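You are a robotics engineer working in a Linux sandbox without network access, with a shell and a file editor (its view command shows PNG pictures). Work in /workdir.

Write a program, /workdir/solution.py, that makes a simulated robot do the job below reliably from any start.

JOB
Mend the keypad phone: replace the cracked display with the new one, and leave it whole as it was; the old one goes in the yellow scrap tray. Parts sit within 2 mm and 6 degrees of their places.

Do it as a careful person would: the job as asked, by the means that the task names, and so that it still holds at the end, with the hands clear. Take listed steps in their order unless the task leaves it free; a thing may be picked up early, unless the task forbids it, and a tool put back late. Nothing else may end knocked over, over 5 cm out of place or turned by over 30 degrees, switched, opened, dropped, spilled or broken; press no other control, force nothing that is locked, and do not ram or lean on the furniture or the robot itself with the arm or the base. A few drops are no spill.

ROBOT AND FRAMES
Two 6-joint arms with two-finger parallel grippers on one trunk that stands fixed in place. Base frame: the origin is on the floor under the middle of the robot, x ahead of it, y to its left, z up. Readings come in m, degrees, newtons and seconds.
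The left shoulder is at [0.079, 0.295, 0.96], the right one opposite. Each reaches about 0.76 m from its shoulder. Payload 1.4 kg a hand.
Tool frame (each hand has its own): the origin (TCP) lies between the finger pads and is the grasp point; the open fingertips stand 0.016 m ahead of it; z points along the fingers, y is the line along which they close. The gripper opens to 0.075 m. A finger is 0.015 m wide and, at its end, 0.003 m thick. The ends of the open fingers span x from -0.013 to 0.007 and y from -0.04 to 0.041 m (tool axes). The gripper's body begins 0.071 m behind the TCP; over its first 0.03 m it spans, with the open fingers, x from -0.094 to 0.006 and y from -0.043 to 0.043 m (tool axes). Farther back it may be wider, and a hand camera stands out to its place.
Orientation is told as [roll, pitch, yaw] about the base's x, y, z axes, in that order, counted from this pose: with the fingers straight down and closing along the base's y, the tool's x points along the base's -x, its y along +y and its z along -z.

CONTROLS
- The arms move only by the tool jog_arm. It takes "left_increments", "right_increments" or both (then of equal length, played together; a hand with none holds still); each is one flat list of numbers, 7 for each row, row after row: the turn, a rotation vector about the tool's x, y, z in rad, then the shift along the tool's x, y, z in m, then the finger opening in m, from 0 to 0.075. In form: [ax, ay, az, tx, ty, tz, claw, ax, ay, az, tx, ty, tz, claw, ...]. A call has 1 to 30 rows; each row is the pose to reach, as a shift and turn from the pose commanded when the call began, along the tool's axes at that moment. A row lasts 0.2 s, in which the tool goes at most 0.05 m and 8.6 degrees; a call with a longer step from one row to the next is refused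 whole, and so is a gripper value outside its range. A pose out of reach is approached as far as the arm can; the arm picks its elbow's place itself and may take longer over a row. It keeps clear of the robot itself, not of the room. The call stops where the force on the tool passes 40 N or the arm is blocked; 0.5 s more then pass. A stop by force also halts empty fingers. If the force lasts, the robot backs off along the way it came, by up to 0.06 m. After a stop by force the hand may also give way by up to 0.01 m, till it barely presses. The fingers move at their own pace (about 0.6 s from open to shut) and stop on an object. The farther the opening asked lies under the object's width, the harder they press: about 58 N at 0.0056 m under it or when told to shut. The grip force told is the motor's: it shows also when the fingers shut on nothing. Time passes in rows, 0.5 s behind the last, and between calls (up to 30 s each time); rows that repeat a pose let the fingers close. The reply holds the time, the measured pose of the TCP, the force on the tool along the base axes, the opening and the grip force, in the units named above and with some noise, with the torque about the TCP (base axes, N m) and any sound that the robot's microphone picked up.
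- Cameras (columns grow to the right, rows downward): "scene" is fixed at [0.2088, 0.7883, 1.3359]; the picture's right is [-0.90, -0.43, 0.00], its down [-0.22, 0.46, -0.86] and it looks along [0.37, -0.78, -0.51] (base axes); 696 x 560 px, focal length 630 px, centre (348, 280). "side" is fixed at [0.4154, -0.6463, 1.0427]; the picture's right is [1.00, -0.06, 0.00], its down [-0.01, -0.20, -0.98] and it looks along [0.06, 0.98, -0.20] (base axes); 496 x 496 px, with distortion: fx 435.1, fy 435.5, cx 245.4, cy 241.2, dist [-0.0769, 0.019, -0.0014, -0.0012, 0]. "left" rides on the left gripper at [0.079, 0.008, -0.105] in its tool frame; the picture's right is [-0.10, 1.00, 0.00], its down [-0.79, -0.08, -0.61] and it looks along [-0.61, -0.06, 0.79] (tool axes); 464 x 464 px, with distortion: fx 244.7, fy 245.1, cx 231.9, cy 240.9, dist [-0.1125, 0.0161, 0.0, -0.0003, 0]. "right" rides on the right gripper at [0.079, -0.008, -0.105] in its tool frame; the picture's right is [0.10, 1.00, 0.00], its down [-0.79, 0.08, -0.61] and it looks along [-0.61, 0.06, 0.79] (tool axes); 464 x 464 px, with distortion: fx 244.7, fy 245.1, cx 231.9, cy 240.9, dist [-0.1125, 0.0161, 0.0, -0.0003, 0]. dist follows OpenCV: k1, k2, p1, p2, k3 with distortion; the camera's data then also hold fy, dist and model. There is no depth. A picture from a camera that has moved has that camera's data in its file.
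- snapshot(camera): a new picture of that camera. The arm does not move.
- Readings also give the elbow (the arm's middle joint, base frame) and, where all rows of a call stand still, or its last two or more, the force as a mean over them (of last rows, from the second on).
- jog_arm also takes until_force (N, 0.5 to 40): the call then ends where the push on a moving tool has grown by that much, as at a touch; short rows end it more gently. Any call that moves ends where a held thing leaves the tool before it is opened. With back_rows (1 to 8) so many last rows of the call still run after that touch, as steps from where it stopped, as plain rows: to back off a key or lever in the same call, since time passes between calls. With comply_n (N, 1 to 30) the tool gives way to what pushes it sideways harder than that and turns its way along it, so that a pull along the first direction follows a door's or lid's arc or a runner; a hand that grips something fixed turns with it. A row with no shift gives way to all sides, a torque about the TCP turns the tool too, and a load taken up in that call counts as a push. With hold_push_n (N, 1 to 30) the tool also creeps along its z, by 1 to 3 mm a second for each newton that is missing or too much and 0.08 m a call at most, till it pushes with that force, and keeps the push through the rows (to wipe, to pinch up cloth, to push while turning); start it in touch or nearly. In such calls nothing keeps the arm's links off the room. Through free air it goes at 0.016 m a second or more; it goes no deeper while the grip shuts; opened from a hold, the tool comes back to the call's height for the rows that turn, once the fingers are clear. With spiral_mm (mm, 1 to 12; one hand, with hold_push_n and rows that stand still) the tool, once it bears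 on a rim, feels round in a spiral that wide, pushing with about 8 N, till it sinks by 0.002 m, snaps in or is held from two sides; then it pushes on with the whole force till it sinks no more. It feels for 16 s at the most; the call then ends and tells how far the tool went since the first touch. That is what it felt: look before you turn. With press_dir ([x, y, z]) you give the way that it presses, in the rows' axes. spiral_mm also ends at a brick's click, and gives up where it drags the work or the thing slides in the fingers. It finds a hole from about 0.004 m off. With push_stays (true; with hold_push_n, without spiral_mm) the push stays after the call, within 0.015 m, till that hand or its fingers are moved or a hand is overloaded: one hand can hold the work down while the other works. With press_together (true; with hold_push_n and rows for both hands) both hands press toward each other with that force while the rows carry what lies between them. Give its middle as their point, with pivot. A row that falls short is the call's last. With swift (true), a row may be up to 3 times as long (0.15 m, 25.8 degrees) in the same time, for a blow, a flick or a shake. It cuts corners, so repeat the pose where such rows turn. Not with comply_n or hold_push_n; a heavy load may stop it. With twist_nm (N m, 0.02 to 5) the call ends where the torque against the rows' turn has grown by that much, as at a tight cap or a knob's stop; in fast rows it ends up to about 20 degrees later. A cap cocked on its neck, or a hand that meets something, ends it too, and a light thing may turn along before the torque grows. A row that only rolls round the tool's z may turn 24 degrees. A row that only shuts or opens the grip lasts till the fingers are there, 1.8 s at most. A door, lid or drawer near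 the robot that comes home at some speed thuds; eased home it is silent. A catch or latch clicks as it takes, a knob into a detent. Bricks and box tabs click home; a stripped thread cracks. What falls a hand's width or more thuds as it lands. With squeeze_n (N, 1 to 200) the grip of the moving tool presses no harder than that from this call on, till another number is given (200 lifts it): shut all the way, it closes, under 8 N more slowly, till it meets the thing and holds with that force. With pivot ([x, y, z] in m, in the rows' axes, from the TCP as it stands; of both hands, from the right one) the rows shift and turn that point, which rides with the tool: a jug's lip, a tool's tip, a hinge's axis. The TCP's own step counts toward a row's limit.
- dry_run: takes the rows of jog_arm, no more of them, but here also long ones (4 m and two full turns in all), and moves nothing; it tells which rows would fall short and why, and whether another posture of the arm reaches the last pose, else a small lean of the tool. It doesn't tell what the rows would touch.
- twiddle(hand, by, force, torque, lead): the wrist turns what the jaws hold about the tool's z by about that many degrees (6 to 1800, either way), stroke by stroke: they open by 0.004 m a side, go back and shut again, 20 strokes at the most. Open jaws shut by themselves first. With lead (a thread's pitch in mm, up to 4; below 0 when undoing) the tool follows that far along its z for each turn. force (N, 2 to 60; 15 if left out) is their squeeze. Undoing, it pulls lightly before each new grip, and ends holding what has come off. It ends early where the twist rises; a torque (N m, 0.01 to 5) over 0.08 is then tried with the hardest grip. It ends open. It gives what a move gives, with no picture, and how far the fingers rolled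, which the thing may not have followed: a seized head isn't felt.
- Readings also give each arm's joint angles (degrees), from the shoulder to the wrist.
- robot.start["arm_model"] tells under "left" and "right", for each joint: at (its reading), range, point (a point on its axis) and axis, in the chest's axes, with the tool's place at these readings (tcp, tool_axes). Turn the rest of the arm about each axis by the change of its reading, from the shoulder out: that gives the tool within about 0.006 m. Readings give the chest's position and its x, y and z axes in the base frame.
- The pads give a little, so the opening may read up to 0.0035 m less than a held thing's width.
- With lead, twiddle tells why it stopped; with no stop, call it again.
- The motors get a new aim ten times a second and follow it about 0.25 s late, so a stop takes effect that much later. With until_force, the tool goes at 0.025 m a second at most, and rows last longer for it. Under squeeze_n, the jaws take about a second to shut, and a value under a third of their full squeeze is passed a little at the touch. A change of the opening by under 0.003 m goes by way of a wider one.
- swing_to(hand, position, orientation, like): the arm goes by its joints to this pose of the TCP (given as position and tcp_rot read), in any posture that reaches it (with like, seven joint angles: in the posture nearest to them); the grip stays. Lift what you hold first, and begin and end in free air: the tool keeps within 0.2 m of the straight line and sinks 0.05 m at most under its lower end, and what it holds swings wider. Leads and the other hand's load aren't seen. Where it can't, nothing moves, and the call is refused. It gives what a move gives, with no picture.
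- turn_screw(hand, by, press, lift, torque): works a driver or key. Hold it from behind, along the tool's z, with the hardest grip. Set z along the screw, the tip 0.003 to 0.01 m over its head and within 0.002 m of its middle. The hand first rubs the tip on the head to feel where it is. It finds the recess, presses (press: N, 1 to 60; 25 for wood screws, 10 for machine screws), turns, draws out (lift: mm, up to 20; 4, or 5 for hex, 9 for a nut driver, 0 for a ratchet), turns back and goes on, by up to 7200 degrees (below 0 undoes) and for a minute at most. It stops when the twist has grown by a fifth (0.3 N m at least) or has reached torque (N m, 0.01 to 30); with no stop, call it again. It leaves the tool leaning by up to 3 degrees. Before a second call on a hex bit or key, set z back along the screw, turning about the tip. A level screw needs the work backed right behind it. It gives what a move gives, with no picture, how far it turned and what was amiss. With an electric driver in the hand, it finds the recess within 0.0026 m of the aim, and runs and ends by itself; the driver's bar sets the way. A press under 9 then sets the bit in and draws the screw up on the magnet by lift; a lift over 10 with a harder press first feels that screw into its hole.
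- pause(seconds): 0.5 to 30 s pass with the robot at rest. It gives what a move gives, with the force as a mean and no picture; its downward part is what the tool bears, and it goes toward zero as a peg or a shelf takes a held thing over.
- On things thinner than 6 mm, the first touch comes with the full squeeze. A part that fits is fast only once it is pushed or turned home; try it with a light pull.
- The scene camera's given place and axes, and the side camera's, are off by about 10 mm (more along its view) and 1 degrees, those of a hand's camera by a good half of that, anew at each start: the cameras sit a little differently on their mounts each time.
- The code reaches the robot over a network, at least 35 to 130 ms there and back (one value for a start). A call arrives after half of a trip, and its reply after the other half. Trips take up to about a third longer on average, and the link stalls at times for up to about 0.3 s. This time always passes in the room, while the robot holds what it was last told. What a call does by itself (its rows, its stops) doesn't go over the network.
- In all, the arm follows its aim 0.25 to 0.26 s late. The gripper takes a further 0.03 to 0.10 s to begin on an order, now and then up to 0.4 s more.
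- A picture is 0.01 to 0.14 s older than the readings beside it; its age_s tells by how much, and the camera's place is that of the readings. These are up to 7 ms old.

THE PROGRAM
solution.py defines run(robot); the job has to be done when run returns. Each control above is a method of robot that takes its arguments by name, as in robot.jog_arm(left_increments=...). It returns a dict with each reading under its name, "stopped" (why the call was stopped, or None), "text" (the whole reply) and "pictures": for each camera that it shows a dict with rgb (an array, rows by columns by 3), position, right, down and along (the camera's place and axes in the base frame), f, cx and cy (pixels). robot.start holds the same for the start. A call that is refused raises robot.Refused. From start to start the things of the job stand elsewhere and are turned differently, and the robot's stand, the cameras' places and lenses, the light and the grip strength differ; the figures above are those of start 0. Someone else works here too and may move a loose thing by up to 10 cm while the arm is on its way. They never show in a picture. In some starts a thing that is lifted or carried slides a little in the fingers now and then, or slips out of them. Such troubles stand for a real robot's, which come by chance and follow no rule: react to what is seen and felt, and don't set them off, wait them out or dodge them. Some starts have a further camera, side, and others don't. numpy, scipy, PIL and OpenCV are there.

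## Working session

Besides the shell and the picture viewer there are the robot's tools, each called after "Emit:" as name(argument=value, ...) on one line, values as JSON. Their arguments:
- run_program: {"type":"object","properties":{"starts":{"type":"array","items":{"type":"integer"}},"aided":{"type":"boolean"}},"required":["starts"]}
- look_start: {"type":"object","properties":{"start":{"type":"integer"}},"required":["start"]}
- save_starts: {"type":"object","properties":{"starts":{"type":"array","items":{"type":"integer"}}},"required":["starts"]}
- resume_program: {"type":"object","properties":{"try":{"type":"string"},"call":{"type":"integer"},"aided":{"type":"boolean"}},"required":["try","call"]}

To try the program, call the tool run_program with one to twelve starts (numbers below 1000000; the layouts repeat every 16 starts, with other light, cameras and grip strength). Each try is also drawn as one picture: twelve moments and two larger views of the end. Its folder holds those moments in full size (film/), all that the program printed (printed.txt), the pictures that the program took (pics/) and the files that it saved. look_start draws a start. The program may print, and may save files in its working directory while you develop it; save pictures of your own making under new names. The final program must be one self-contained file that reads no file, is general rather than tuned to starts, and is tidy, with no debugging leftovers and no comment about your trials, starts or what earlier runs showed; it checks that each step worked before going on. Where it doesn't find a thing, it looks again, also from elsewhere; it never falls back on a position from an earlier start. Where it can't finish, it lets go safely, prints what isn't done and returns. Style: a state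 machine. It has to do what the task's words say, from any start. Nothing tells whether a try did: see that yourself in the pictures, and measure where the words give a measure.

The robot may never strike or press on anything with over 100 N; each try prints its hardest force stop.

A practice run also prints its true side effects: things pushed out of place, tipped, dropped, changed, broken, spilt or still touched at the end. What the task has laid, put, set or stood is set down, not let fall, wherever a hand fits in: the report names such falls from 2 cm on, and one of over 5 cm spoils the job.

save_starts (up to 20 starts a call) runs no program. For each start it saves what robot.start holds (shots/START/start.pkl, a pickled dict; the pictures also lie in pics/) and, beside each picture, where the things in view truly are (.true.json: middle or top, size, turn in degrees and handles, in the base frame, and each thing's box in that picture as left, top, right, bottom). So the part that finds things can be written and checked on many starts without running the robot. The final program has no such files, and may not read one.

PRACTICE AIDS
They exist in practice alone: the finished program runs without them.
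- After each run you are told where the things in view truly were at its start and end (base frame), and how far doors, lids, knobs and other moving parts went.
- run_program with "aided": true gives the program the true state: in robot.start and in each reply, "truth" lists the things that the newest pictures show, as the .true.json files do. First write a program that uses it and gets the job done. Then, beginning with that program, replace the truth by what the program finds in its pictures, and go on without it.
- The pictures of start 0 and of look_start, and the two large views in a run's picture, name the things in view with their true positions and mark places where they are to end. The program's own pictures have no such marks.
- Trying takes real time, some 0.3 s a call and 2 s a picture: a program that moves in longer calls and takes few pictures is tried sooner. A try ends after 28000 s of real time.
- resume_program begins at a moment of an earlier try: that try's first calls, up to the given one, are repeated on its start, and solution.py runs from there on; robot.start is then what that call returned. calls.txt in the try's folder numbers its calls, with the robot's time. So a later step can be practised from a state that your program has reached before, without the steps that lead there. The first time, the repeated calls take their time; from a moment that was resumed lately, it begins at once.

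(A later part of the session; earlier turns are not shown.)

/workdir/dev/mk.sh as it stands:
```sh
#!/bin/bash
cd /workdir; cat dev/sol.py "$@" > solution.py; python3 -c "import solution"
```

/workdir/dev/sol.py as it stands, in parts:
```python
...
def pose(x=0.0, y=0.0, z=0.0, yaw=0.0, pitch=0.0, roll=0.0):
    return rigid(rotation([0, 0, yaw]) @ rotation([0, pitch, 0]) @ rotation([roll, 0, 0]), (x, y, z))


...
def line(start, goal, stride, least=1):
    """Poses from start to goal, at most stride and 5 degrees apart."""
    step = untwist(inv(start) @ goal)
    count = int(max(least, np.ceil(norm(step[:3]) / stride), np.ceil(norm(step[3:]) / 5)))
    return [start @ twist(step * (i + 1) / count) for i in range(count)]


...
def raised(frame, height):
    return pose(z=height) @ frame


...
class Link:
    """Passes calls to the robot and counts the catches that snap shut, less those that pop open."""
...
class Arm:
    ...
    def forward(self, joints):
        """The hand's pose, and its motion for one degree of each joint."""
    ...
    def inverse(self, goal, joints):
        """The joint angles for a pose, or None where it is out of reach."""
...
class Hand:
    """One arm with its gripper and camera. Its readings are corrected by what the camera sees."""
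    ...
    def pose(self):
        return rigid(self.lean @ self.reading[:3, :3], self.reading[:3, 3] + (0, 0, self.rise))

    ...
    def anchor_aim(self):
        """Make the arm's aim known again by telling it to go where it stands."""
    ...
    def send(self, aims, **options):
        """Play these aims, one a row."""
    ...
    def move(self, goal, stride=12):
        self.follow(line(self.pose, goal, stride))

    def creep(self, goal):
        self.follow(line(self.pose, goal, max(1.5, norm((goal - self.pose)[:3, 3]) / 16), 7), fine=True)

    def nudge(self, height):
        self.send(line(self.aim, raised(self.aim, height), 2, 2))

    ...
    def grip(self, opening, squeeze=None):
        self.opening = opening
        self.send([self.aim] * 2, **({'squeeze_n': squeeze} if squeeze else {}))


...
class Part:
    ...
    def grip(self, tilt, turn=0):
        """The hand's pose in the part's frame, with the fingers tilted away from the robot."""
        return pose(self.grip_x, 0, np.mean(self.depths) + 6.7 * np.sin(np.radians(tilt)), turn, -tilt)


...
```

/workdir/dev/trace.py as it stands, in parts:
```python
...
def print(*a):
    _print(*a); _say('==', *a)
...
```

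```bash
cd /workdir; sed -n 1,560p dev/sol.py
```

```text
"""Mend the keypad phone: swap its cracked display for the new one.

The cover and the display frame (with the keypad on it) are parked on the ribbed mat, the cracked
display goes into the scrap tray, and the new display, the frame and the cover are snapped in.

Lengths are in mm, angles in degrees, and heights count from the bench. A pose is a 4x4 matrix.
A hand's pose is that of the point between its fingertips, unturned when the fingers point down.
"""
from collections import namedtuple
from functools import lru_cache
from itertools import product

import cv2
import numpy as np
from numpy.linalg import inv, norm
from scipy.spatial.transform import Rotation

BENCH = 740.0  # nominal height above the floor; each close look measures it anew


# ---------------------------------------------------------------- poses

def rotation(vector):
    return cv2.Rodrigues(np.radians(np.asarray(vector, float)))[0]


def rigid(turn, place):
    result = np.eye(4)
    result[:3, :3], result[:3, 3] = turn, place
    return result


def pose(x=0.0, y=0.0, z=0.0, yaw=0.0, pitch=0.0, roll=0.0):
    return rigid(rotation([0, 0, yaw]) @ rotation([0, pitch, 0]) @ rotation([roll, 0, 0]), (x, y, z))


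def twist(vector):
    """The pose of a shift (first three numbers) and a rotation vector (last three)."""
    return rigid(rotation(vector[3:]), vector[:3])


def untwist(frame):
    return np.r_[frame[:3, 3], np.degrees(Rotation.from_matrix(frame[:3, :3]).as_rotvec())]


def apply(frame, points):
    return np.asarray(points, float) @ frame[:3, :3].T + frame[:3, 3]


def line(start, goal, stride, least=1):
    """Poses from start to goal, at most stride and 5 degrees apart."""
    step = untwist(inv(start) @ goal)
    count = int(max(least, np.ceil(norm(step[:3]) / stride), np.ceil(norm(step[3:]) / 5)))
    return [start @ twist(step * (i + 1) / count) for i in range(count)]


def yaw_of(frame):
    return np.degrees(np.arctan2(frame[1, 0], frame[0, 0]))


def lean_of(frame):
    return np.degrees(np.arccos(np.clip(frame[2, 2], -1, 1)))


def levelled(frame):
    return pose(*frame[:3, 3], yaw_of(frame))


def raised(frame, height):
    return pose(z=height) @ frame


def apart(one, other):
    """Level distance between two poses."""
    return norm(one[:2, 3] - other[:2, 3])


def from_base(position):
    return 1000 * np.asarray(position, float) - (0, 0, BENCH)


# ---------------------------------------------------------------- what the things look like

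# Weights on red, green and blue that grow across an edge, going into the thing.
LIGHT, DARK, RED, GREEN, YELLOW, SLATE = range(6)
COLOURS = np.array([[1 / 3, 1 / 3, 1 / 3], [-1 / 3, -1 / 3, -1 / 3], [1, -.5, -.5],
                    [-.75, 1, -.25], [.5, .5, -1], [-2.05, -.05, 1.95]], np.float32)
UNSEEN = np.nan


def rectangle(x0, x1, y0, y1, radius=0.0):
    """A closed line, counter-clockwise. With a radius, every fourth piece is a straight side."""
    if not radius:
        return [(x0, y0), (x1, y0), (x1, y1), (x0, y1), (x0, y0)]
    centres = rectangle(x0 + radius, x1 - radius, y0 + radius, y1 - radius)[1:]
    points = [(x + radius * np.cos(a), y + radius * np.sin(a)) for k, (x, y) in enumerate(centres)
              for a in np.linspace(k - 1, k, 4) * np.pi / 2]
    return points[-1:] + points


def circle(x, y, radius):
    return [(x + radius * np.cos(a), y + radius * np.sin(a)) for a in np.linspace(0, 2 * np.pi, 13)]


def edge(corners, top, colour, foot=None, step=3.0, margin=1.5, without=()):
    """Points along a line with the thing on its left: x, y, top, foot, tangent and colour.

    Where the wall under the line faces the camera, the edge shows at the foot of that wall."""
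    rows = []
    for k, (a, b) in enumerate(zip(np.array(corners, float), np.array(corners[1:], float))):
        length = norm(b - a)
        count = 0 if k in without else max(1, int((length - 2 * margin) / step) + 1)
        for along in np.linspace(margin, length - margin, count) if count != 1 else [length / 2]:
            rows.append([*(a + (b - a) * along / length), top, top if foot is None else foot,
                         *((b - a) / length), 0, colour])
    return np.reshape(rows, (-1, 8))


class Shape:
    """The edges of a thing, its bounding box and the blocks that may hide some of the edges."""

    def __init__(self, edges, size, blocks=()):
        self.edges = np.vstack(edges)
        self.size = np.array(size, float)
        self.blocks = np.reshape(blocks, (-1, 3, 2))
        self.radius = norm(self.edges[:, :2], axis=1).max()
        self.corners = np.array(list(product((-.5, .5), (-.5, .5), (0, 1)))) * self.size

    def outline(self, eye):
        """Places, tangents and colours of the edge points that show from eye."""
        x, y, top, foot, dx, dy = self.edges.T[:6]
        facing = (eye[0] - x) * dy - (eye[1] - y) * dx > np.where(np.isnan(foot), .1 * (eye[2] - top), 0)
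        points = np.c_[x, y, np.where(facing, foot, top)]
        shown = ~np.isnan(points[:, 2])
        for block in self.blocks:
            with np.errstate(all='ignore'):
                cuts = (block - points[..., None]) / (eye - points)[..., None]
            enter, leave = cuts.min(2).max(1), cuts.max(2).min(1)
            shown &= ~((leave > enter) & (enter > 0))
        return points[shown], self.edges[shown, 4:7], self.edges[shown, 7].astype(int)

    def distance(self, point):
        """Level distance of a point, given in the thing's frame, from the bounding box."""
        return norm(np.maximum(np.abs(point[:2]) - self.size[:2] / 2, 0))


def vice_edges():
    x0, x1, side, tab, reach = -92.0, 91.3, 45.0, 11.6, 66.7
    edges = [edge([(tab + 3, -side), (x1, -side), (x1, side), (tab + 3, side)], 9.25, SLATE, UNSEEN, 4, 3),
             edge([(-tab - 3, side), (x0, side), (x0, 12)], 9.25, SLATE, UNSEEN, 4, 3),
             edge([(x0, -12), (x0, -side), (-tab - 3, -side)], 9.25, SLATE, UNSEEN, 4, 3),
             edge([(-58.3, 20.5), (-58.3, -20.5)], 30.5, RED),
             edge(rectangle(-44, 3, -22.3, 22.3), 35, GREEN, without=(1, 3))]
    for sign in (1, -1):
        corners = sign * np.array([(tab, side + 4), (tab, reach), (-tab, reach), (-tab, side + 4)])
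        edges += [edge(corners, 5.15, SLATE, UNSEEN), edge(circle(0, sign * 57.15, 4.85), 8.0, LIGHT)]
    return edges


def cover_edges(base=0.0):
    return [edge(rectangle(-55.6, 56.0, -23.95, 23.95, 7.45), base + 7.8, RED, base + .3, 4, without=(12,)),
            edge(rectangle(12.65, 43.2, -16.65, 16.65)[::-1], base + 9, RED, margin=2),
            edge(rectangle(-43.0, -.5, -16.7, 16.7)[::-1], base + 9, RED, margin=2, without=(2,))]


def frame_edges():
    edges = [edge(rectangle(14.1, 42.5, -15.3, 15.3)[::-1], 5, LIGHT, margin=2),
             edge(rectangle(6, 50.7, -20.3, 20.3), 5, LIGHT, margin=2, without=(3,)),
             edge([(-49.9, 11), (-49.9, -11)], 1, LIGHT)]
    for row, column in product(range(6), (-1, 0, 1)):
        x, y = 7 * row - 39.5, 11 * column
        if row == 4 and column:
            key = rectangle(x - 3.2, x + 3.2, y - 5.15, y + 5.15)
            edges.append(edge(key, 8, GREEN if column > 0 else RED, step=2))
        else:
            outer = np.flatnonzero([column < 0, row == 5, column > 0, row == 0])
            edges.append(edge(rectangle(x - 2.8, x + 2.8, y - 4.8, y + 4.8), 8, LIGHT, None, 5, 2.2, outer))
    return edges


def display_edges():
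    body = [(-17.75, -11), (-17.75, -17.15), (18.55, -17.15), (18.55, 17.15), (-17.75, 17.15), (-17.75, 11)]
    return [edge(body, 4, LIGHT, step=2),
            edge(rectangle(-11.65, 16.5, -15.35, 15.35), 4, DARK, step=2),
            edge(rectangle(-17.75, -13.65, -8.7, 8.7), 4, YELLOW, step=2, without=(3,))]


def mat_edges(length, width):
    return [edge(rectangle(-length / 2, length / 2, -width / 2, width / 2), 2, GREEN, 0, length / 25, 7)]


def tray_edges():
    """A label may cover the middle of a long wall."""
    pieces = [([(-42, -60), (42, -60)], 0, 3.5), ([(50, -53), (50, -39)], 0, 1.5),
              ([(50, -39), (50, 39)], UNSEEN, 4), ([(50, 39), (50, 53)], 0, 1.5)]
    return [edge(sign * np.array(ends), 28, YELLOW, foot, step) for ends, foot, step in pieces for sign in (1, -1)]


Rib = namedtuple('Rib', 'y length width top')
RIBS = Rib(-70.3, 35.4, 27.6, 14), Rib(5.2, 83, 25.8, 14), Rib(78.3, 84, 28.2, 18)
VICE_BLOCKS = [(-53, 53, -21, 21, 10, 34), (-72, -59, -25, 25, 10, 29), (59, 72, -25, 25, 10, 29),
               (-100, -86, -9, 9, 12, 30), (-90, 86, -44, 44, 0, 7)]
VICE = Shape(vice_edges(), (200, 134, 43), VICE_BLOCKS)
CLOSED_PHONE = Shape(vice_edges() + cover_edges(33), VICE.size, VICE_BLOCKS)
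RIBBED_MAT = Shape(mat_edges(190, 230)
                   + [edge(rectangle(-r.length / 2, r.length / 2, r.y - r.width / 2, r.y + r.width / 2),
                           r.top, LIGHT, step=4) for r in RIBS], (190, 230, 18))
SPARES_MAT = Shape(mat_edges(90, 90), (90, 90, 14))
TRAY = Shape(tray_edges(), (100, 120, 28))
COVER = Shape(cover_edges(), (112, 48, 9))
FRAME = Shape(frame_edges(), (100, 40, 8))
DISPLAY = Shape(display_edges(), (36, 34, 4))

# The outline of one finger: along the hand's x, outward from the pad, and up from the fingertip.
FINGER = np.array([(-11.2, 13.2, 54.05), (-9.23, 5.71, 30.93), (-6.12, 2.84, .29), (-6.12, 0, .29),
                   (7.29, 0, 1.43), (34.95, 0, 41.92)])
FINGER_ROOT = np.array([(62.7, 0, 82.4), (-12.6, 45, 71.0)])


def fingers(opening):
    rows = []
    for sign in (1, -1):
        corners = (FINGER + (0, opening / 2, 0)) * (1, sign, 1)
        for a, b, count in zip(corners, corners[1:], (12, 12, 1, 6, 14)):
            for along in np.linspace(.12, .88, count) if count > 1 else (.45, .55):
                point = a + (b - a) * along
                rows.append([*point, point[2], *(sign * (b - a) / norm(b - a)), DARK])
    return Shape([rows], (0, 0, 0))


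# ---------------------------------------------------------------- finding things in pictures

Sighting = namedtuple('Sighting', 'pose matched shown')


def camera_pose(picture):
    u, _, vt = np.linalg.svd(np.transpose([picture['right'], picture['down'], picture['along']]))
    return rigid(u @ vt, from_base(picture['position']))


def white_balance(picture):
    """Gains that bring the bench and the walls to an even grey."""
    pixels = np.asarray(picture['rgb'], np.float32)[:280].reshape(-1, 3)
    total = pixels.sum(1) + 1
    pale = (total > np.median(total)) & (np.abs(pixels / total[:, None] - 1 / 3).max(1) < .09)
    return 190 / np.median(pixels[pale], 0)


class View:
    """One picture, the pose of its camera, and a mask of what is in the way."""

    def __init__(self, picture, gains):
        self.rgb = np.asarray(picture['rgb'], np.float32) * gains.astype(np.float32)
        self.focal = np.array([picture['f'], picture.get('fy', picture['f'])], float)
        self.centre = np.array([picture['cx'], picture['cy']], float) - .5
        self.distortion = np.array(picture.get('dist', np.zeros(5)), float)
        self.pose = camera_pose(picture)
        self.mask = np.zeros(self.rgb.shape[:2], np.uint8)

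    def project(self, frame, points):
        """Pixels of points given in a frame; those far outside the view land outside the picture."""
        points = apply(inv(self.pose) @ frame, points)
        depth = np.maximum(points[..., 2], norm(points[..., :2], axis=-1) / 2 + 1e-6)
        x, y = points[..., 0] / depth, points[..., 1] / depth
        k1, k2, p1, p2, k3 = self.distortion
        r = x * x + y * y
        gain = 1 + r * (k1 + r * (k2 + r * k3))
        bent = np.stack([x * gain + 2 * p1 * x * y + p2 * (r + 2 * x * x),
                         y * gain + 2 * p2 * x * y + p1 * (r + 2 * y * y)], -1)
        return bent * self.focal + self.centre

    @staticmethod
    def sample(image, pixels, outside=None):
        pixels = pixels.astype(np.float32)
        border = cv2.BORDER_REPLICATE if outside is None else cv2.BORDER_CONSTANT
        return cv2.remap(image, pixels[..., 0], pixels[..., 1], cv2.INTER_LINEAR, None, border, outside or 0)

    def masked(self, outlines):
        """The mask with these polygons of pixels added."""
        added = np.zeros_like(self.mask)
        for pixels in outlines:
            cv2.fillPoly(added, [np.round(pixels).astype(np.int32)], 255)
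        return self.mask | cv2.dilate(added, np.ones((7, 7), np.uint8))

    def without(self, things):
        return self.masked(cv2.convexHull(self.project(t.pose, t.shape.corners).astype(np.float32))[:, 0]
                           for t in things)

    def patches(self, colour, height, least, most):
        """Poses at the middles of the patches of a colour whose area, at that height, fits."""
        cell, origin = 4.0, np.array([100.0, -600.0])
        grid = np.stack(np.meshgrid(np.arange(180), np.arange(340)), -1) * cell + origin
        pixels = self.project(pose(z=height), np.dstack([grid, np.zeros(grid.shape[:2])]))
        rgb = self.sample(self.rgb, pixels, 0)
        strong = rgb @ COLOURS[colour] > {RED: .45, GREEN: .25, YELLOW: .6}[colour] * (rgb.mean(2) + 20)
        if colour == RED:
            strong &= rgb[..., 1] < .62 * rgb[..., 0]
        strong = cv2.morphologyEx(strong.astype(np.uint8), cv2.MORPH_CLOSE, np.ones((5, 5), np.uint8))
        _, _, stats, middles = cv2.connectedComponentsWithStats(strong)
        areas = stats[:, cv2.CC_STAT_AREA] * cell ** 2
        return [pose(*(middles[k] * cell + origin)) for k in np.argsort(-areas)
                if k and least < areas[k] < most][:4]

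    def search(self, shape, guess, reach, turn, mask):
        """The likeliest poses in the plane of guess, within reach and turn of it."""
        eye = (inv(guess) @ self.pose)[:3, 3]
        cell = 1.6 * norm(eye) / self.focal[0]
        shifts, rim = int(reach / cell) + 1, int(shape.radius / cell) + 2
        axis = cell * np.arange(-shifts - rim, shifts + rim + 1)
        soft = cv2.GaussianBlur(self.rgb, (0, 0), .8)

        @lru_cache(None)
        def slopes(level, colour):
            pixels = self.project(guess, np.stack(np.meshgrid(axis, axis, [level * cell]), -1)[:, :, 0])
            down, across = np.gradient(cv2.GaussianBlur(self.sample(soft, pixels) @ COLOURS[colour], (0, 0), .7))
            return (across - 1j * down) * (self.sample(mask, pixels, 255) == 0)

        span, found = 2 * shifts + 1, []
        turns = int(np.ceil(np.radians(turn) * shape.radius / (2 * cell)))
        for yaw in np.linspace(-turn, turn, 2 * turns + 1):
            turned = pose(yaw=yaw)
            points, tangents, colours = shape.outline(apply(inv(turned), eye))
            points, tangents = apply(turned, points), apply(turned, tangents)
            tangents -= (eye - points) * (tangents[:, 2] / (eye - points)[:, 2])[:, None]
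            inward = np.exp(1j * np.arctan2(tangents[:, 0], -tangents[:, 1])).astype(np.complex64)
            cells = np.round(points / cell).astype(int) + (rim, rim, 0)
            score = np.zeros((span, span), np.float32)
            for k in range(0, len(points), len(points) // 120 + 1):
                column, row, level = cells[k]
                slope = slopes(level, colours[k])[row:row + span, column:column + span]
                score += np.clip((slope * inward[k]).real, -4, 10)
            row, column = np.unravel_index(score.argmax(), score.shape)
            found.append((score.max(), guess @ pose((column - shifts) * cell, (row - shifts) * cell, 0, yaw)))
        best = []
        for _, frame in sorted(found, key=lambda item: -item[0]):
            if all(np.abs(apply(frame - other, shape.corners)).max() > 4 * cell for other in best):
                best.append(frame)
            if len(best) == 3:
                break
        return best

    def match(self, shape, frame, span, mask):
        """For each edge point in view: its place, its normal, and the picture's edge within span."""
        points, tangents, colours = shape.outline((inv(frame) @ self.pose)[:3, 3])
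        pixels = self.project(frame, points)
        shown = self.sample(mask, pixels[None], 255)[0] == 0
        shown &= ((pixels > 3) & (pixels < np.array(mask.shape[::-1]) - 4)).all(1)
        points, pixels, colours = points[shown], pixels[shown], colours[shown]
        along = self.project(frame, points + .1 * tangents[shown]) - pixels
        along /= norm(along, axis=1, keepdims=True) + 1e-12
        normals = along[:, ::-1] * (1, -1)
        if not len(points):
            return points, normals, pixels, np.zeros(0)
        steps = np.arange(-span - 1, span + 1.01, .5)
        across = pixels[:, None] + normals[:, None] * steps[:, None]
        rgb = sum(self.sample(self.rgb, across + side * along[:, None]) for side in (-1.5, 0, 1.5)) / 3
        profile = (rgb * COLOURS[colours][:, None]).sum(-1)
        slope, middles = (profile[:, 3:] - profile[:, :-3]) / 1.5, steps[3:] - .75
        peaks = (slope[:, 1:-1] >= slope[:, :-2]) & (slope[:, 1:-1] >= slope[:, 2:]) & (slope[:, 1:-1] > 2.5)
        best = 1 + (peaks * slope[:, 1:-1] * np.exp(-.5 * (middles[1:-1] / span) ** 2)).argmax(1)
        before, peak, after = (slope[np.arange(len(best)), best + k] for k in (-1, 0, 1))
        offsets = middles[best] + .25 * (before - after) / np.minimum(before - 2 * peak + after, -1e-6)
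        return points, normals, pixels, np.where(peaks.any(1), offsets, np.inf)

    def fit(self, shape, guess, slack, mask):
        """Draw the shape onto the picture's edges; slack tells how far each of its six freedoms may go."""
        change, weight = np.zeros(6), 1 / np.square(slack)
        for span in (5, 4, 3, 2, 2):
            points, normals, pixels, offsets = self.match(shape, guess @ twist(change), span, mask)
            hit = np.isfinite(offsets)
            points, normals = points[hit], normals[hit]
            wanted = (pixels[hit] * normals).sum(1) + offsets[hit]
            for _ in range(3):
                errors = np.array([(self.project(guess @ twist(change + step), points) * normals).sum(1) - wanted
                                   for step in .01 * np.eye(7, 6, -1)])
                slopes = (errors[1:] - errors[0]) / .01
                trusted = slopes / (1 + (errors[0] / max(.6, span / 5)) ** 2)
                change -= np.linalg.solve(trusted @ slopes.T + np.diag(weight), trusted @ errors[0] + weight * change)
        offsets = self.match(shape, guess @ twist(change), 2, mask)[3]
        return Sighting(guess @ twist(change), int((np.abs(offsets) < .8).sum()), len(offsets))

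    def locate(self, shape, guess, slack, reach=0, turn=0, heights=(0,), mask=None, check=None, share=.2):
        """The pose of the shape near guess, or None where not even that share of its edges is found."""
        mask = self.mask if mask is None else mask
        starts = [guess] if not reach else [start for z in heights for start in
                                            self.search(shape, guess @ pose(z=z), reach, turn, mask)]
        sightings = [self.fit(shape, start, slack, mask) for start in starts]
        good = [s for s in sightings if s.matched > max(.6 * s.shown, share * len(shape.edges))
                and (check is None or check(self, s.pose))]
        return max(good, key=lambda s: 3 * s.matched - s.shown).pose if good else None


def is_cracked(view, frame):
    """Cracks show bright on the glass of a display, while whole glass is even."""
    glass = np.stack(np.meshgrid(np.linspace(-8, 12, 11), np.linspace(-7, 10, 11), [4]), -1)[:, :, 0]
    low, high = np.percentile(view.sample(view.rgb, view.project(frame, glass)).mean(2), (12, 88))
    return high - low > 40


def is_whole(view, frame):
    return not is_cracked(view, frame)


# ---------------------------------------------------------------- the robot

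TOOL = rigid(np.diag([-1, 1, -1]), (0, 0, 15))  # the TCP in the frame of the fingertips
JOINTS = [0, 1, 3, 4, 5, 6]  # the readings that belong to real joints
UPRIGHT = np.array([0, 1, 1, 1, 0, 0], bool)  # the joints that move the hand in the arm's plane
FRICTION = np.array([.22, .6, .35, .4, .35, .35])  # by how much a moving joint trails its aim
STIFFNESS = np.array([1.4, 1.4, 1.4, .17, .17, .17])  # N m for each degree that it trails
LEAST_ELBOW = 42


class Setback(Exception):
    """A move did not go as meant."""


class Link:
    """Passes calls to the robot and counts the catches that snap shut, less those that pop open."""

    def __init__(self, robot):
        self.robot, self.catches = robot, 0
        self.gains = {name: white_balance(picture) for name, picture in robot.start['pictures'].items()}

    def call(self, name, **arguments):
        reply = getattr(self.robot, name)(**arguments)
        for text in reply['text'].splitlines():
            if text.startswith('heard'):
                self.catches += text.count('snap') - text.count('pop')
        return reply

    def picture(self, camera):
        return self.call('snapshot', camera=camera)['pictures'][camera]


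class Arm:
    """Kinematics, from the arm model that the robot tells."""

    def __init__(self, start, side):
        model = start['arm_model'][side]
        chest = rigid(np.transpose(start['chest axes']), from_base(start['chest position']))
        self.zero = np.array(model['at'], float)[JOINTS]
        self.limits = np.array(model['range'], float)[JOINTS].T
        self.points = apply(chest, 1000 * np.array(model['point'])[JOINTS])
        self.axes = np.array(model['axis'])[JOINTS] @ chest[:3, :3].T
        self.axes /= norm(self.axes, axis=1, keepdims=True)
        tip = chest @ rigid(np.transpose(model['tool_axes']), 1000 * np.array(model['tcp'])) @ inv(TOOL)
        self.tip = twist(untwist(tip))

    def forward(self, joints):
        """The hand's pose, and its motion for one degree of each joint."""
        frame, points, axes = np.eye(4), [], []
        for point, axis, angle in zip(self.points, self.axes, joints - self.zero):
            points.append(apply(frame, point))
            axes.append(frame[:3, :3] @ axis)
            turn = rotation(axis * angle)
            frame = frame @ rigid(turn, point - turn @ point)
        frame = frame @ self.tip
        return frame, np.c_[np.radians(np.cross(axes, frame[:3, 3] - points)), axes].T

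    def inverse(self, goal, joints):
        """The joint angles for a pose, or None where it is out of reach."""
        scale = np.array([1, 1, 1, 5, 5, 5])
        for _ in range(30):
            frame, motion = self.forward(joints)
            error = scale * untwist(rigid(goal[:3, :3] @ frame[:3, :3].T, (goal - frame)[:3, 3]))
            if norm(error) < .005:
                return joints
            motion = motion * scale[:, None]
            step = np.linalg.solve(motion.T @ motion + .02 * np.eye(6), motion.T @ error)
            joints = np.clip(joints + step * min(1, 20 / np.abs(step).max()), *self.limits)
        return None


class Hand:
    """One arm with its gripper and camera. Its readings are corrected by what the camera sees."""

    def __init__(self, link, side):
        self.link, self.side = link, side
        start = link.robot.start
        self.arm = Arm(start, side)
        self.home = pose(270, 370 if side == 'left' else -320, 200)
        self.lean, self.rise = np.eye(3), 0.0
        self.read(start)
        self.aim, self.opening, self.holding = self.reading, 75.0, None
        view = View(start['pictures'][side], link.gains[side])
        self.nominal_mount = inv(self.reading) @ view.pose
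        tips = view.locate(fingers(self.width), self.reading, (10, 10, 10, .6, .6, .6), 24, 0, range(-24, 25, 8))
        self.mount = self.nominal_mount if tips is None else inv(tips) @ view.pose

    def read(self, reply):
        self.angles = reply[self.side + '_joint angles']
        self.width = 1000 * reply[self.side + '_width']
        turn = Rotation.from_euler('xyz', reply[self.side + '_tcp_rot'], degrees=True).as_matrix()
        self.reading = rigid(turn, from_base(reply[self.side + '_position'])) @ pose(z=-TOOL[2, 3])

    @property
    def pose(self):
        return rigid(self.lean @ self.reading[:3, :3], self.reading[:3, 3] + (0, 0, self.rise))

    @property
    def joints(self):
        near = np.array(self.angles, float)[JOINTS]
        exact = self.arm.inverse(self.reading, near)
        return near if exact is None else exact

    def solve(self, goal, near):
        return self.arm.inverse(rigid(self.lean.T @ goal[:3, :3], goal[:3, 3] - (0, 0, self.rise)), near)

    def reaches(self, goal, spare=0):
        joints = self.solve(goal, self.arm.zero)
        return (joints is not None and joints[2] > LEAST_ELBOW + spare
                and np.abs(joints - self.arm.limits).min() > 3 + spare)

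    def view(self, picture=None):
        picture = picture or self.link.picture(self.side)
        view = View(picture, self.link.gains[self.side])
        self.reading = view.pose @ inv(self.nominal_mount)
        view.pose = self.pose @ self.mount
        finger = np.r_[FINGER, FINGER_ROOT] + (0, self.width / 2, 0)
        outlines = [view.project(self.pose, finger * (1, sign, 1)) for sign in (1, -1)]
        view.mask = view.masked(outlines)
        view.mask[int(min(outline[-2, 1] for outline in outlines)):] = 255
        return view

    def level(self, view, seen):
        """Correct the hand's height and lean by a thing that lies flat on the bench; give its true pose."""
        relative = inv(self.pose) @ seen
        self.lean = rotation(np.degrees(np.cross(seen[:3, 2], (0, 0, 1)))) @ self.lean
        self.rise -= (self.pose @ relative)[2, 3]
        view.pose = self.pose @ self.mount
        return levelled(self.pose @ relative)

    def anchor_aim(self):
        """Make the arm's aim known again by telling it to go where it stands."""
        self.aim = self.reading
        turn = Rotation.from_matrix(self.aim[:3, :3]).as_euler('xyz', degrees=True)
        place = ((self.aim @ TOOL)[:3, 3] + (0, 0, BENCH)) / 1000
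        try:
            self.read(self.link.call('swing_to', hand=self.side, position=place.tolist(),
                                     orientation=turn.tolist(), like=list(self.angles)))
        except self.link.robot.Refused:
            pass

    def send(self, aims, **options):
        """Play these aims, one a row."""
        aims = [aim for start, goal in zip([self.aim] + aims, aims) for aim in line(start, goal, 35)]
        for first in range(0, len(aims), 30):
            rows, batch = [], aims[first:first + 30]
            for aim in batch:
                step = untwist(inv(self.aim @ TOOL) @ aim @ TOOL)
                rows += [*np.radians(step[3:]), *(step[:3] / 1000), self.opening / 1000]
            reply = self.link.call('jog_arm', **{self.side + '_increments': [float(v) for v in rows]}, **options)
            self.read(reply)
            self.aim = batch[-1]
            if reply['stopped']:
                self.anchor_aim()
                raise Setback(f'the arm stopped: {reply["stopped"]}')
            if self.holding and self.width < self.holding.width - 4:
                raise Setback(f'the {self.holding.name} left the fingers')
```

```bash
cd /workdir; sed -n 560,1100p dev/sol.py; cat dev/trace.py
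```

```text
                raise Setback(f'the {self.holding.name} left the fingers')

    def follow(self, path, fine=False):
        """Go through these poses, each joint's aim leading by as much as friction holds it back.

        In a fine move the sideways joints get there early and are shaken free of their friction."""
        joints = [self.joints]
        for goal in path:
            joints.append(self.solve(goal, joints[-1]))
            if joints[-1] is None:
                raise Setback('a pose is out of reach')
        joints, count = np.array(joints), len(path)
        aims = joints[1:] + FRICTION * np.clip(np.diff(joints, axis=0) * count / .25, -1, 1)
        if fine:
            rows = np.arange(1, count + 1)
            shake = (-1.0) ** rows * (1.7 - 1.3 * rows / count) * (rows < count)
            aims = np.where(UPRIGHT, aims, joints[np.minimum(2 * rows, count)] + np.outer(shake, FRICTION))
        self.send([self.arm.forward(aim)[0] for aim in aims])

    def move(self, goal, stride=12):
        self.follow(line(self.pose, goal, stride))

    def creep(self, goal):
        self.follow(line(self.pose, goal, max(1.5, norm((goal - self.pose)[:3, 3]) / 16), 7), fine=True)

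    def nudge(self, height):
        self.send(line(self.aim, raised(self.aim, height), 2, 2))

    def press(self, force, wiggle=0.0):
        """Push straight down with this force, and circle the aim by wiggle."""
        joints = self.joints
        torques = -force * np.degrees(self.arm.forward(joints)[1][2]) / 1000
        aim = self.arm.forward(joints + torques / STIFFNESS)[0]
        circling = [pose(wiggle * np.cos(a), wiggle * np.sin(a)) @ aim for a in np.arange(8) * np.pi / 2]
        self.send(line(self.aim, aim, 4) + (circling + [aim] if wiggle else []))

    def relax(self):
        self.press(-.5)

    def grip(self, opening, squeeze=None):
        self.opening = opening
        self.send([self.aim] * 2, **({'squeeze_n': squeeze} if squeeze else {}))


# ---------------------------------------------------------------- the things on the bench

class Fixture:
    """A thing that lies flat on the bench. It is spotted by a patch: colour, height and range of area."""

    def __init__(self, name, shape, patch):
        self.name, self.shape, self.patch, self.pose = name, shape, patch, None

    def distance(self, frame):
        return self.shape.distance((inv(self.pose) @ frame)[:3, 3])


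class Part:
    """A part of the phone. Its place is kept relative to the fixture or the hand that bears it."""

    def __init__(self, name, shape, seat, grip_x, depths, width, opening, squeeze, clear, pushes, check=None):
        self.name, self.shape, self.check = name, shape, check
        self.seat = seat  # its pose in the vice
        self.grip_x, self.depths = grip_x, depths  # fingertips: along it, and least and most above its bottom
        self.width, self.opening, self.squeeze = width, opening, squeeze
        self.clear = clear  # the height above its seat from which on nothing touches it
        self.pushes = pushes  # rising forces with which it is pushed home
        self.base, self.offset, self.fast = None, np.eye(4), False

    @property
    def pose(self):
        return self.base.pose @ self.offset

    def put(self, base, frame):
        self.base, self.offset = base, inv(base.pose) @ frame

    def grip(self, tilt, turn=0):
        """The hand's pose in the part's frame, with the fingers tilted away from the robot."""
        return pose(self.grip_x, 0, np.mean(self.depths) + 6.7 * np.sin(np.radians(tilt)), turn, -tilt)


def display(name, check):
    return Part(name, DISPLAY, pose(26, 0, 35), 0, (1.2, 3.4), 33, 42, 25, 4, (6, 9, 12, 15), check)


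# ---------------------------------------------------------------- the job

Step = namedtuple('Step', 'part fixture goals')  # goals: the part's possible poses on the fixture

HIGH, LOW = 63, 48  # heights of the fingertips on their way: over the phone, and elsewhere
TILTS = range(0, 29, 4)
MOST_TILT = 37
MOST_TRIES = 8
NEAR = (6, 6, 4, 1.5, 1.5, 4)  # slack of a fit: a fixture seen from close by
FAR = (20, 20, 15, 3, 3, 6)  # a fixture seen from afar
LYING = (6, 6, 3, 2, 2, 6)  # a part that lies where it was put
FALLEN = (8, 8, 10, 12, 12, 8)  # a part that may lie anyhow
HELD = (4, 1, 3, 2, 5, 2)  # a part between the fingers


class Job:
    """The state machine. Each state is a method that returns the next state, or None at the end."""

    def __init__(self, robot):
        self.link = Link(robot)
        self.hands = [Hand(self.link, 'left'), Hand(self.link, 'right')]
        self.hand = self.hands[0]
        self.vice = Fixture('phone', CLOSED_PHONE, (RED, 40, 1500, 11000))
        self.mat = Fixture('ribbed mat', RIBBED_MAT, (GREEN, 2, 12000, 60000))
        self.spares = Fixture('spares mat', SPARES_MAT, (GREEN, 2, 2500, 11000))
        self.tray = Fixture('scrap tray', TRAY, (YELLOW, 14, 3000, 24000))
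        self.fixtures = [self.vice, self.mat, self.spares, self.tray]
        self.cover = Part('cover', COVER, pose(0, 0, 33), 0, (1.5, 5.5), 47.4, 66, 45, 11, (7, 13, 19, 25, 30))
        self.frame = Part('display frame', FRAME, pose(0, 0, 35), 18, (1, 4), 39.3, 53, 35, 6, (6, 10, 14, 18))
        self.old, self.new = display('cracked display', is_cracked), display('new display', is_whole)
        self.parts = [self.cover, self.frame, self.old, self.new]
        self.steps = [Step(self.cover, self.mat, lambda: [self.mat.pose @ pose(0, RIBS[2].y, 10.5)]),
                      Step(self.frame, self.mat, lambda: [self.mat.pose @ pose(0, RIBS[1].y, 13.6)]),
                      Step(self.old, self.tray, self.tray_goals)]
        self.steps += [Step(part, self.vice, lambda part=part: [self.vice.pose @ part.seat])
                       for part in (self.new, self.frame, self.cover)]
        self.tries = 0
        self.grip = None  # the hand's planned pose in the frame of the part
        self.stopover = None  # a free place on the bench, where one grip cannot do the whole way

    def run(self):
        state = self.survey
        while state:
            print(state.__name__, self.part.name if self.steps else '')
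            try:
                state = state()
            except (Setback, self.link.robot.Refused) as setback:
                print(setback)
                self.tries += 1
                state = None if state == self.finish else self.recover if self.tries < MOST_TRIES else self.finish
        for step in self.steps:
            print(f'Not done: the {step.part.name} is not put in its place on the {step.fixture.name}.')

    @property
    def part(self):
        return self.steps[0].part

    # ---- seeing

    def placed_parts(self):
        return [part for part in self.parts if part.base]

    def nearest_fixture(self, frame):
        return min(self.fixtures, key=lambda fixture: fixture.distance(frame))

    def spot(self, view, fixture):
        """Look for a fixture all over the picture."""
        mask = view.without([self.hand.holding] if self.hand.holding else [])
        for guess in view.patches(*fixture.patch):
            seen = view.locate(fixture.shape, guess, FAR, fixture.shape.radius / 2, 90, mask=mask, share=.4)
            if seen is not None:
                fixture.pose = pose(*seen[:2, 3], 0, yaw_of(seen))
                return True
        return False

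    def fixed_views(self):
        for camera in ('scene', 'side'):
            if camera in self.link.gains:
                yield View(self.link.picture(camera), self.link.gains[camera])

    def wide_views(self):
        """Views of the whole bench, each from another place."""
        yield from self.fixed_views()
        for y in (150, 330, -30, -200):
            outlook = pose(370, y, 180)
            hands = [self.hand] if self.hand.holding else self.hands
            hand = next((hand for hand in hands if hand.reaches(outlook)), None)
            if hand:
                self.use(hand)
                self.travel(outlook)
                yield hand.view()

    def look(self, reach=0):
        """Take a picture with the working hand, and find the held part and the nearest fixture in it."""
        hand = self.hand
        view = hand.view()
        if hand.holding:
            self.see_held(view, hand.holding)
        fixture = self.nearest_fixture(hand.pose)
        mask = view.without(self.placed_parts())
        for more, turn in ((reach, 8), (45, 20)):
            seen = view.locate(fixture.shape, fixture.pose, NEAR, more, turn, mask=mask)
            if seen is not None:
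                fixture.pose = hand.level(view, seen)
                return view, fixture
        return view, None

    def see_held(self, view, part):
        for reach in (0, 15):
            seen = view.locate(part.shape, part.pose, HELD, reach, 4)
            if seen is not None:
                part.put(self.hand, seen)
                return
        print(f'the {part.name} is not made out between the fingers')

    def see_part(self, view, slack=LYING, reach=0, turn=0, heights=(0,), guess=None):
        part = self.part
        guess = part.pose if guess is None else guess
        seen = view.locate(part.shape, guess, slack, reach, turn, heights, check=part.check)
        if seen is not None and not part.fast:
            part.put(self.nearest_fixture(seen), seen)
        return seen is not None

    # ---- moving

    def clearance(self, frame):
        return HIGH if self.vice.pose is None or self.vice.distance(frame) < 45 else LOW

    def above(self, frame):
        return raised(frame, max(22, self.clearance(frame) - frame[2, 3]))

    def travel(self, goal):
        """Rise clear, then go to goal on a low way that passes over everything."""
        hand = self.hand
        lack = self.clearance(hand.pose) - hand.pose[2, 3]
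        if lack > 6:
            hand.move(raised(hand.pose, lack))
        hand.follow([raised(p, max(0, self.clearance(p) - p[2, 3])) for p in line(hand.pose, goal, 22)])

    def withdraw(self):
        hand = self.hand
        if apart(hand.pose, hand.home) > 30:
            hand.move(raised(hand.pose, max(0, HIGH - hand.pose[2, 3])))
            self.travel(hand.home)

    def use(self, hand):
        if hand is not self.hand:
            self.withdraw()
            self.hand = hand

    def let_go(self):
        hand, part = self.hand, self.hand.holding
        hand.relax()
        part.put(self.nearest_fixture(part.pose), part.pose)
        hand.holding = None
        hand.grip(part.opening)
        hand.move(self.above(hand.pose), 5)

    # ---- planning

    def tray_goals(self):
        """Poses just over the tray's floor that face a shoulder, nose up where the reach calls for it."""
        goals = []
        for pitch, hand in product(range(0, MOST_TILT, 6), self.hands):
            x, y = self.tray.pose[:2, 3] - hand.arm.points[0, :2]
            facing = pose(*self.tray.pose[:3, 3], np.degrees(np.arctan2(y, x)))
            goals.append(facing @ pose(-10, 0, 7 + 18 * np.sin(np.radians(pitch)), 0, -pitch))
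        return goals

    def free_places(self):
        """Poses on the bare bench beside the vice, where the part and the fingers have room."""
        room = self.part.shape.radius + 22
        others = [part for part in self.placed_parts() if part is not self.part]
        spots = [self.vice.pose @ pose(x, y) for x in range(-100, 21, 30) for y in range(-330, 331, 30)]
        spots = [spot for spot in spots if self.nearest_fixture(spot).distance(spot) > room
                 and all(apart(spot, other.pose) > room + other.shape.radius for other in others)]
        spots.sort(key=lambda spot: apart(spot, self.part.pose))
        return [spot @ pose(yaw=yaw) for yaw in (0, 60, -60) for spot in spots[:10]]

    def workable(self, hand, frame, spare=0):
        return lean_of(frame) < MOST_TILT and hand.reaches(frame, spare) and hand.reaches(self.above(frame), spare)

    def choose_grip(self, source, goals):
        """The least tilted hand and grip that can take the part at source and bring it to a goal."""
        hands = sorted(self.hands, key=lambda hand: hand is not self.hand)
        for tilt, hand, turn in product(TILTS, hands, (0, 180)):
            grip = self.part.grip(tilt, turn)
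            if self.workable(hand, source @ grip, 3) and any(self.workable(hand, g @ grip, 3) for g in goals):
                return hand, grip
        return None

    def goal(self):
        """Where the held part is to go, or None if this hand cannot bring it there."""
        goals = self.steps[0].goals() if self.stopover is None else [self.stopover]
        return next((g for g in goals if self.workable(self.hand, g @ inv(self.part.offset))), None)

    # ---- states

    def survey(self):
        pictures = self.link.robot.start['pictures']
        views = [hand.view(pictures[hand.side]) for hand in self.hands]
        views.append(View(pictures['scene'], self.link.gains['scene']))
        for hand in self.hands:
            hand.anchor_aim()
        self.hand = self.hands[1]
        self.use(self.hands[0])
        missing = [f for f in self.fixtures if not any(self.spot(view, f) for view in views)]
        for view in self.wide_views() if missing else ():
            missing = [f for f in missing if not self.spot(view, f)]
            if not missing:
                break
        if missing:
            print('Not found:', ', '.join(f.name for f in missing))
            return self.finish
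        self.vice.shape = VICE
        for part in (self.cover, self.frame, self.old):
            part.base, part.offset, part.fast = self.vice, part.seat, True
        square = pose(*self.spares.pose[:2, 3], 14, (yaw_of(self.spares.pose) + 45) % 90 - 45)
        self.new.put(self.spares, square)
        return self.plan

    def plan(self):
        self.tries += 1
        if self.tries > MOST_TRIES:
            return self.finish
        source, goals = self.part.pose, self.steps[0].goals()
        choice, self.stopover = self.choose_grip(source, goals), None
        for place in () if choice else self.free_places():
            choice = self.choose_grip(source, [place])
            if choice and self.choose_grip(place, goals):
                self.stopover = place
                break
            choice = None
        if not choice:
            print(f'No hand reaches the {self.part.name} and its place.')
            return self.finish
        self.use(choice[0])
        self.grip = choice[1]
        return self.approach

    def approach(self):
        part = self.part
        expected = part.pose
        self.hand.opening = part.opening
        self.travel(raised(self.above(expected @ self.grip), 8))
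        view, _ = self.look(25)
        if not self.see_part(view, LYING, 20, 10):
            return self.search
        moved = untwist(inv(expected) @ part.pose)
        return self.plan if norm(moved[:3]) > 30 or norm(moved[3:]) > 12 else self.grasp

    def grasp(self):
        hand, part = self.hand, self.part
        play = min(3.5, (part.opening - part.width) / 2 - 2.5)
        for height in (12, 1.5):
            hand.creep(part.pose @ raised(self.grip, height))
            if not self.see_part(self.look()[0]):
                return self.search
            error = (inv(part.pose) @ hand.pose - self.grip)[:3, 3]
            if abs(error[1]) > play or abs(error[0]) > 5:
                return self.plan
        for _ in range(3):
            excess = (inv(part.pose) @ hand.pose - self.grip)[2, 3]
            if excess > .5:
                hand.nudge(-excess)
        hand.relax()
        hand.grip(part.width - 12, part.squeeze)
        seen = self.see_part(self.look()[0])
        depth = np.mean(part.depths) + (inv(part.pose) @ hand.pose - self.grip)[2, 3]
        if not seen or abs(hand.width - part.width) > 2 or not part.depths[0] < depth < part.depths[1]:
            hand.grip(part.opening)
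            return self.plan
        part.put(hand, part.pose)
        hand.holding = part
        return self.lift

    def lift(self):
        """Draw the part straight up, out of its catches if it has any."""
        hand, part = self.hand, self.part
        start, fast, part.fast = hand.pose, part.fast, False
        hand.move(raised(start, 24), 2 if fast else 3)
        for _ in range(4):
            if hand.pose[2, 3] > start[2, 3] + 10:
                return self.carry
            hand.nudge(10)
        part.fast = fast
        self.let_go()
        return self.plan

    def carry(self):
        hand, part, fixture = self.hand, self.part, self.steps[0].fixture
        for _ in range(4):
            goal = self.goal()
            if goal is None:
                break
            self.travel(self.above(goal @ inv(part.offset)))
            view, found = self.look(25)
            if self.stopover is not None:
                return self.set_down
            if found is not fixture:
                if not (self.spot(view, fixture) or any(self.spot(v, fixture) for v in self.wide_views())):
                    break
            elif self.goal() is not None and apart(self.goal(), part.pose) < 20:
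                return self.seat if fixture is self.vice else self.set_down
        self.tries += 1
        self.stopover = next((p for p in self.free_places() if self.workable(hand, p @ inv(part.offset))), None)
        return self.carry if self.stopover is not None and self.tries < MOST_TRIES else self.finish

    def set_down(self):
        hand, part = self.hand, self.part
        for height in (12, -1):
            goal = self.goal()
            if goal is None:
                return self.carry
            hand.creep(raised(goal, height) @ inv(part.offset))
            if height > 0:
                found = self.look()[1]
                if self.stopover is None and found is not self.steps[0].fixture:
                    return self.carry
        self.let_go()
        view, _ = self.look()
        seen = self.see_part(view, LYING, 20, 15) or self.see_part(view, FALLEN, 30, 30, (0, -8))
        if self.stopover is not None:
            return self.plan
        fixture = self.steps[0].fixture
        if not seen and fixture is not self.tray:
            return self.search
        return self.advance if fixture.distance(part.pose) == 0 and part.pose[2, 3] < 25 else self.plan

    def seat_error(self):
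        return untwist(inv(self.vice.pose @ self.part.seat) @ self.part.pose)

    def seat(self):
        """Bring the part just over its seat, square and centred."""
        hand, part = self.hand, self.part
        lead = np.zeros(2)
        for _ in range(5):
            hand.creep(self.vice.pose @ part.seat @ pose(*lead, part.clear) @ inv(part.offset))
            found = self.look()[1]
            error = self.seat_error()
            if found is self.vice and norm(error[:2]) < 1.4 and abs(error[5]) < 1.5:
                return self.push_home
            lead = np.clip(lead - .4 * error[:2], -2, 2)
            hand.move(raised(hand.pose, part.clear + 16 - error[2]), 4)
        raise Setback(f'the {part.name} does not line up with its seat')

    def push_home(self):
        """Push until the catch snaps. Where it does not, the fingertips may be in the way: grip anew."""
        hand, part = self.hand, self.part
        catches = self.link.catches
        if self.seat_error()[2] > 5:
            hand.creep(self.vice.pose @ part.seat @ inv(part.offset))
        for force in part.pushes:
            hand.press(force, 2)
            if self.link.catches > catches:
                self.let_go()
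                return self.inspect
            if self.seat_error()[2] > 3:
                break
        hand.relax()
        self.look()
        error = self.seat_error()
        if norm(error[:2]) > 1.5 or error[2] > 2:
            raise Setback(f'the {part.name} catches on its way down')
        self.let_go()
        return self.plan

    def inspect(self):
        view, found = self.look()
        if found is not self.vice or not self.see_part(view):
            return self.search
        error = self.seat_error()
        if norm(error[:2]) > 1.5 or error[2] > 1.5 or norm(error[3:]) > 4:
            return self.plan
        self.part.base, self.part.offset, self.part.fast = self.vice, self.part.seat, True
        return self.advance

    def advance(self):
        self.steps.pop(0)
        self.tries = 0
        return self.plan if self.steps else self.finish

    def recover(self):
        """After a setback: go on if the part is still held, else look where it is."""
        hand, part = self.hand, self.hand.holding
        if not self.part.base:
            return self.survey
        if part:
            hand.grip(hand.opening)
            return self.carry
        return self.search

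    def search(self):
        """Look for the part from higher up, round the place where it was last, then from other places."""
        part = self.part
        last = pose(*part.pose[:2, 3], 0, yaw_of(part.pose))
        for x, y in ((0, 0), (0, 110), (0, -110), (-90, 0), (70, 0)):
            centre = pose(x, y) @ last
            outlooks = [pose(centre[0, 3] - back, centre[1, 3], 110, 0, -tilt)
                        for back, tilt in ((0, 0), (30, 10), (60, 20), (110, 25))]
            choices = [(h, o) for o in outlooks for h in (self.hand, *self.hands) if h.reaches(o)]
            if not choices:
                continue
            self.use(choices[0][0])
            self.hand.opening = 75
            self.travel(choices[0][1])
            view, _ = self.look(25)
            fast, part.fast = part.fast, False
            if self.see_part(view, FALLEN, 120, 180, (0, 13, 26, 38), centre):
                error = self.seat_error()
                if fast and norm(error[:3]) < 3 and norm(error[3:]) < 5:
                    part.base, part.offset, part.fast = self.vice, part.seat, True
                return self.plan
            part.fast = fast
        print(f'The {part.name} is not to be found.')
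        return self.finish

    def finish(self):
        """Put down what is still held and take the hand away."""
        hand = self.hand
        if hand.holding:
            for _ in range(12):
                height = hand.pose[2, 3]
                hand.press(6)
                if hand.pose[2, 3] > height - 1.5:
                    break
            self.let_go()
        self.withdraw()
        return None


def run(robot):
    Job(robot).run()


# ======== dev tracing
import sys as _sys, pickle as _pickle, time as _time
np.set_printoptions(precision=1, suppress=True, linewidth=220)
_LOG, _N, _J = [], [0], []
def _say(*a):
    with open('say.txt', 'a') as f: _print(*a, file=f)
_print = print
def print(*a):
    _print(*a); _say('==', *a)
def _who():
    f, o = _sys._getframe(2), []
    while f and f.f_code.co_name != 'run':
        if not f.f_code.co_name.startswith(('_', '<')) and f.f_code.co_name not in ('send', 'follow'): o.append(f.f_code.co_name)
        f = f.f_back
    return '.'.join(o[::-1][-2:])
def _six(T): return np.r_[T[:3, 3], Rotation.from_matrix(T[:3, :3]).as_euler('xyz', degrees=True)].round(1)
_call = Link.call
def _c(self, name, **k):
    _N[0] += 1
    try: r = _call(self, name, **k)
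    except Exception as e:
        _say(_N[0], 'REFUSED', name, e); raise
    self.last = r
    h = [l for l in r['text'].splitlines() if 'heard' in l]
    if h or r.get('stopped'): _say('   !!', _N[0], name, h, r.get('stopped'))
    if name == 'swing_to': _say(_N[0], 'swing', np.array(k['position']) * 1000, np.array(k['orientation']), '->', np.array(r[k['hand'] + '_position']) * 1000, r[k['hand'] + '_tcp_rot'], r['time_s'])
    if r.get('truth'): _LOG.append(dict(kind='truth', n=_N[0], truth=r['truth']))
    return r
Link.call = _c
_send, _follow = Hand.send, Hand.follow
def _f(self, path, fine=False):
    self._goal = path[-1]; self._q0 = self.joints
    _follow(self, path, fine)
def _s(self, aims, **k):
    g = self.__dict__.pop('_goal', None); w = _who()
    try: _send(self, aims, **k)
    finally:
        r = self.link.last
        if self.side + '_wrist_force' in r:
            _say(_N[0], self.side[0], w, 't', r['time_s'], _six(self.pose), '' if g is None else 'err ' + str(_six(inv(levelled(g)) @ self.pose)[:3] - _six(inv(levelled(g)) @ g)[:3]), 'lag', (self.reading - self.aim)[:3, 3], 'F', r[self.side + '_wrist_force'], 'w', round(self.width, 1), 'el', round(self.angles[3]))
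            if g is not None: _LOG.append(dict(kind='move', n=_N[0], who=w, side=self.side, q0=self._q0, q=self.joints, qg=self.solve(g, self.joints), qa=self.arm.inverse(self.aim, self.joints), rows=len(aims)))
Hand.send, Hand.follow = _s, _f
_locate, _fit = View.locate, View.fit
_FITS = []
def _ft(self, *a):
    r = _fit(self, *a); _FITS.append(r); return r
def _l(self, shape, guess, slack, reach=0, turn=0, heights=(0,), **k):
    _FITS.clear(); t = _time.time(); r = _locate(self, shape, guess, slack, reach, turn, heights, **k)
    b = max(_FITS, key=lambda s: 3 * s.matched - s.shown)
    name = next((n for n, v in globals().items() if v is shape), 'fingers')
    _say('     ', _N[0], name, 'reach', reach, 'OK' if r is not None else 'FAIL', f'{b.matched}/{b.shown}', 'd', _six(inv(guess) @ b.pose), round(_time.time() - t, 1))
    _LOG.append(dict(kind='fit', n=_N[0], name=name, cam=self.pose.copy(), guess=guess, pose=b.pose, ok=r is not None, slack=slack, mask=np.packbits((self.mask if k.get('mask') is None else k['mask']) > 0), matched=b.matched, shown=b.shown))
    return r
View.locate, View.fit = _l, _ft
_se = Job.seat_error
def _e(self):
    r = _se(self); _say('      seat error', r); return r
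Job.seat_error = _e
_sp = Job.see_part
def _p(self, *a, **k):
    r = _sp(self, *a, **k)
    if self.grip is not None: _say('      hand in part', _six(inv(self.part.pose) @ self.hand.pose), 'grip', _six(self.grip), 'rise', round(self.hand.rise, 1), 'lean', _six(rigid(self.hand.lean, 0))[3:])
    return r
Job.see_part = _p
_sh = Job.see_held
def _h(self, view, part):
    _sh(self, view, part); _say('      held', _six(inv(part.offset)))
Job.see_held = _h
def run(robot):
    try:
        _J.append(Job(robot)); _J[0].run()
    except Exception:
        import traceback; _say(traceback.format_exc()); raise
    finally:
        _pickle.dump(_LOG, open('log.pkl', 'wb'))
MOST_TRIES = 6
```

```bash
cd /workdir; cat > dev/x2.py <<'EOF'

# ======== experiment
np.set_printoptions(precision=1, suppress=True, linewidth=220)
def run(robot):
    link = Link(robot); h = Hand(link, 'left'); h.anchor_aim()
    f = open('say.txt', 'w')
    rng = np.random.default_rng(1)
    def ease(share, rows):
        q = h.joints; qa = h.arm.inverse(h.aim, q)
        h.send(line(h.aim, h.arm.forward(qa + np.array(share) * (q - qa))[0], 4, rows))
    ways = {'none': lambda: None, 'full': h.relax, 'slow': lambda: ease([1] * 6, 8),
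            'sh': lambda: ease([0, 1, 0, 0, 0, 0], 1), 'shslow': lambda: ease([0, 1, 0, 0, 0, 0], 6), 'shhalf': lambda: ease([0, .5, 0, 0, 0, 0], 3)}
    for place in ((510, 150, 85, 0, -4), (430, 100, 80, 0, 0), (530, 250, 70, 0, -16), (480, 330, 70, 0, -4)):
        for rep in range(2):
            for name, way in ways.items():
                P = pose(*rng.uniform(-4, 4, 3)) @ pose(*place)
                h.opening = 53
                h.move(raised(P, 30), 22); h.creep(raised(P, 12)); h.creep(raised(P, 1.5))
                e0 = (h.pose - P)[:3, 3]
                for _ in range(3):
                    ex = (h.pose - P)[2, 3]
                    if ex > .5: h.nudge(-ex)
                a = h.pose; way(); b = h.pose; h.grip(39, 25); c = h.pose
                print(name.ljust(7), place[0], 'creep', e0, 'nudged', (a - P)[:3, 3], 'eased', (b - a)[:3, 3], 'closed', (c - b)[:3, 3], 'total', (c - a)[:3, 3], 'el', round(h.angles[3]), file=f)
    f.close()
EOF
dev/mk.sh dev/x2.py
```

```text
(no output)
```

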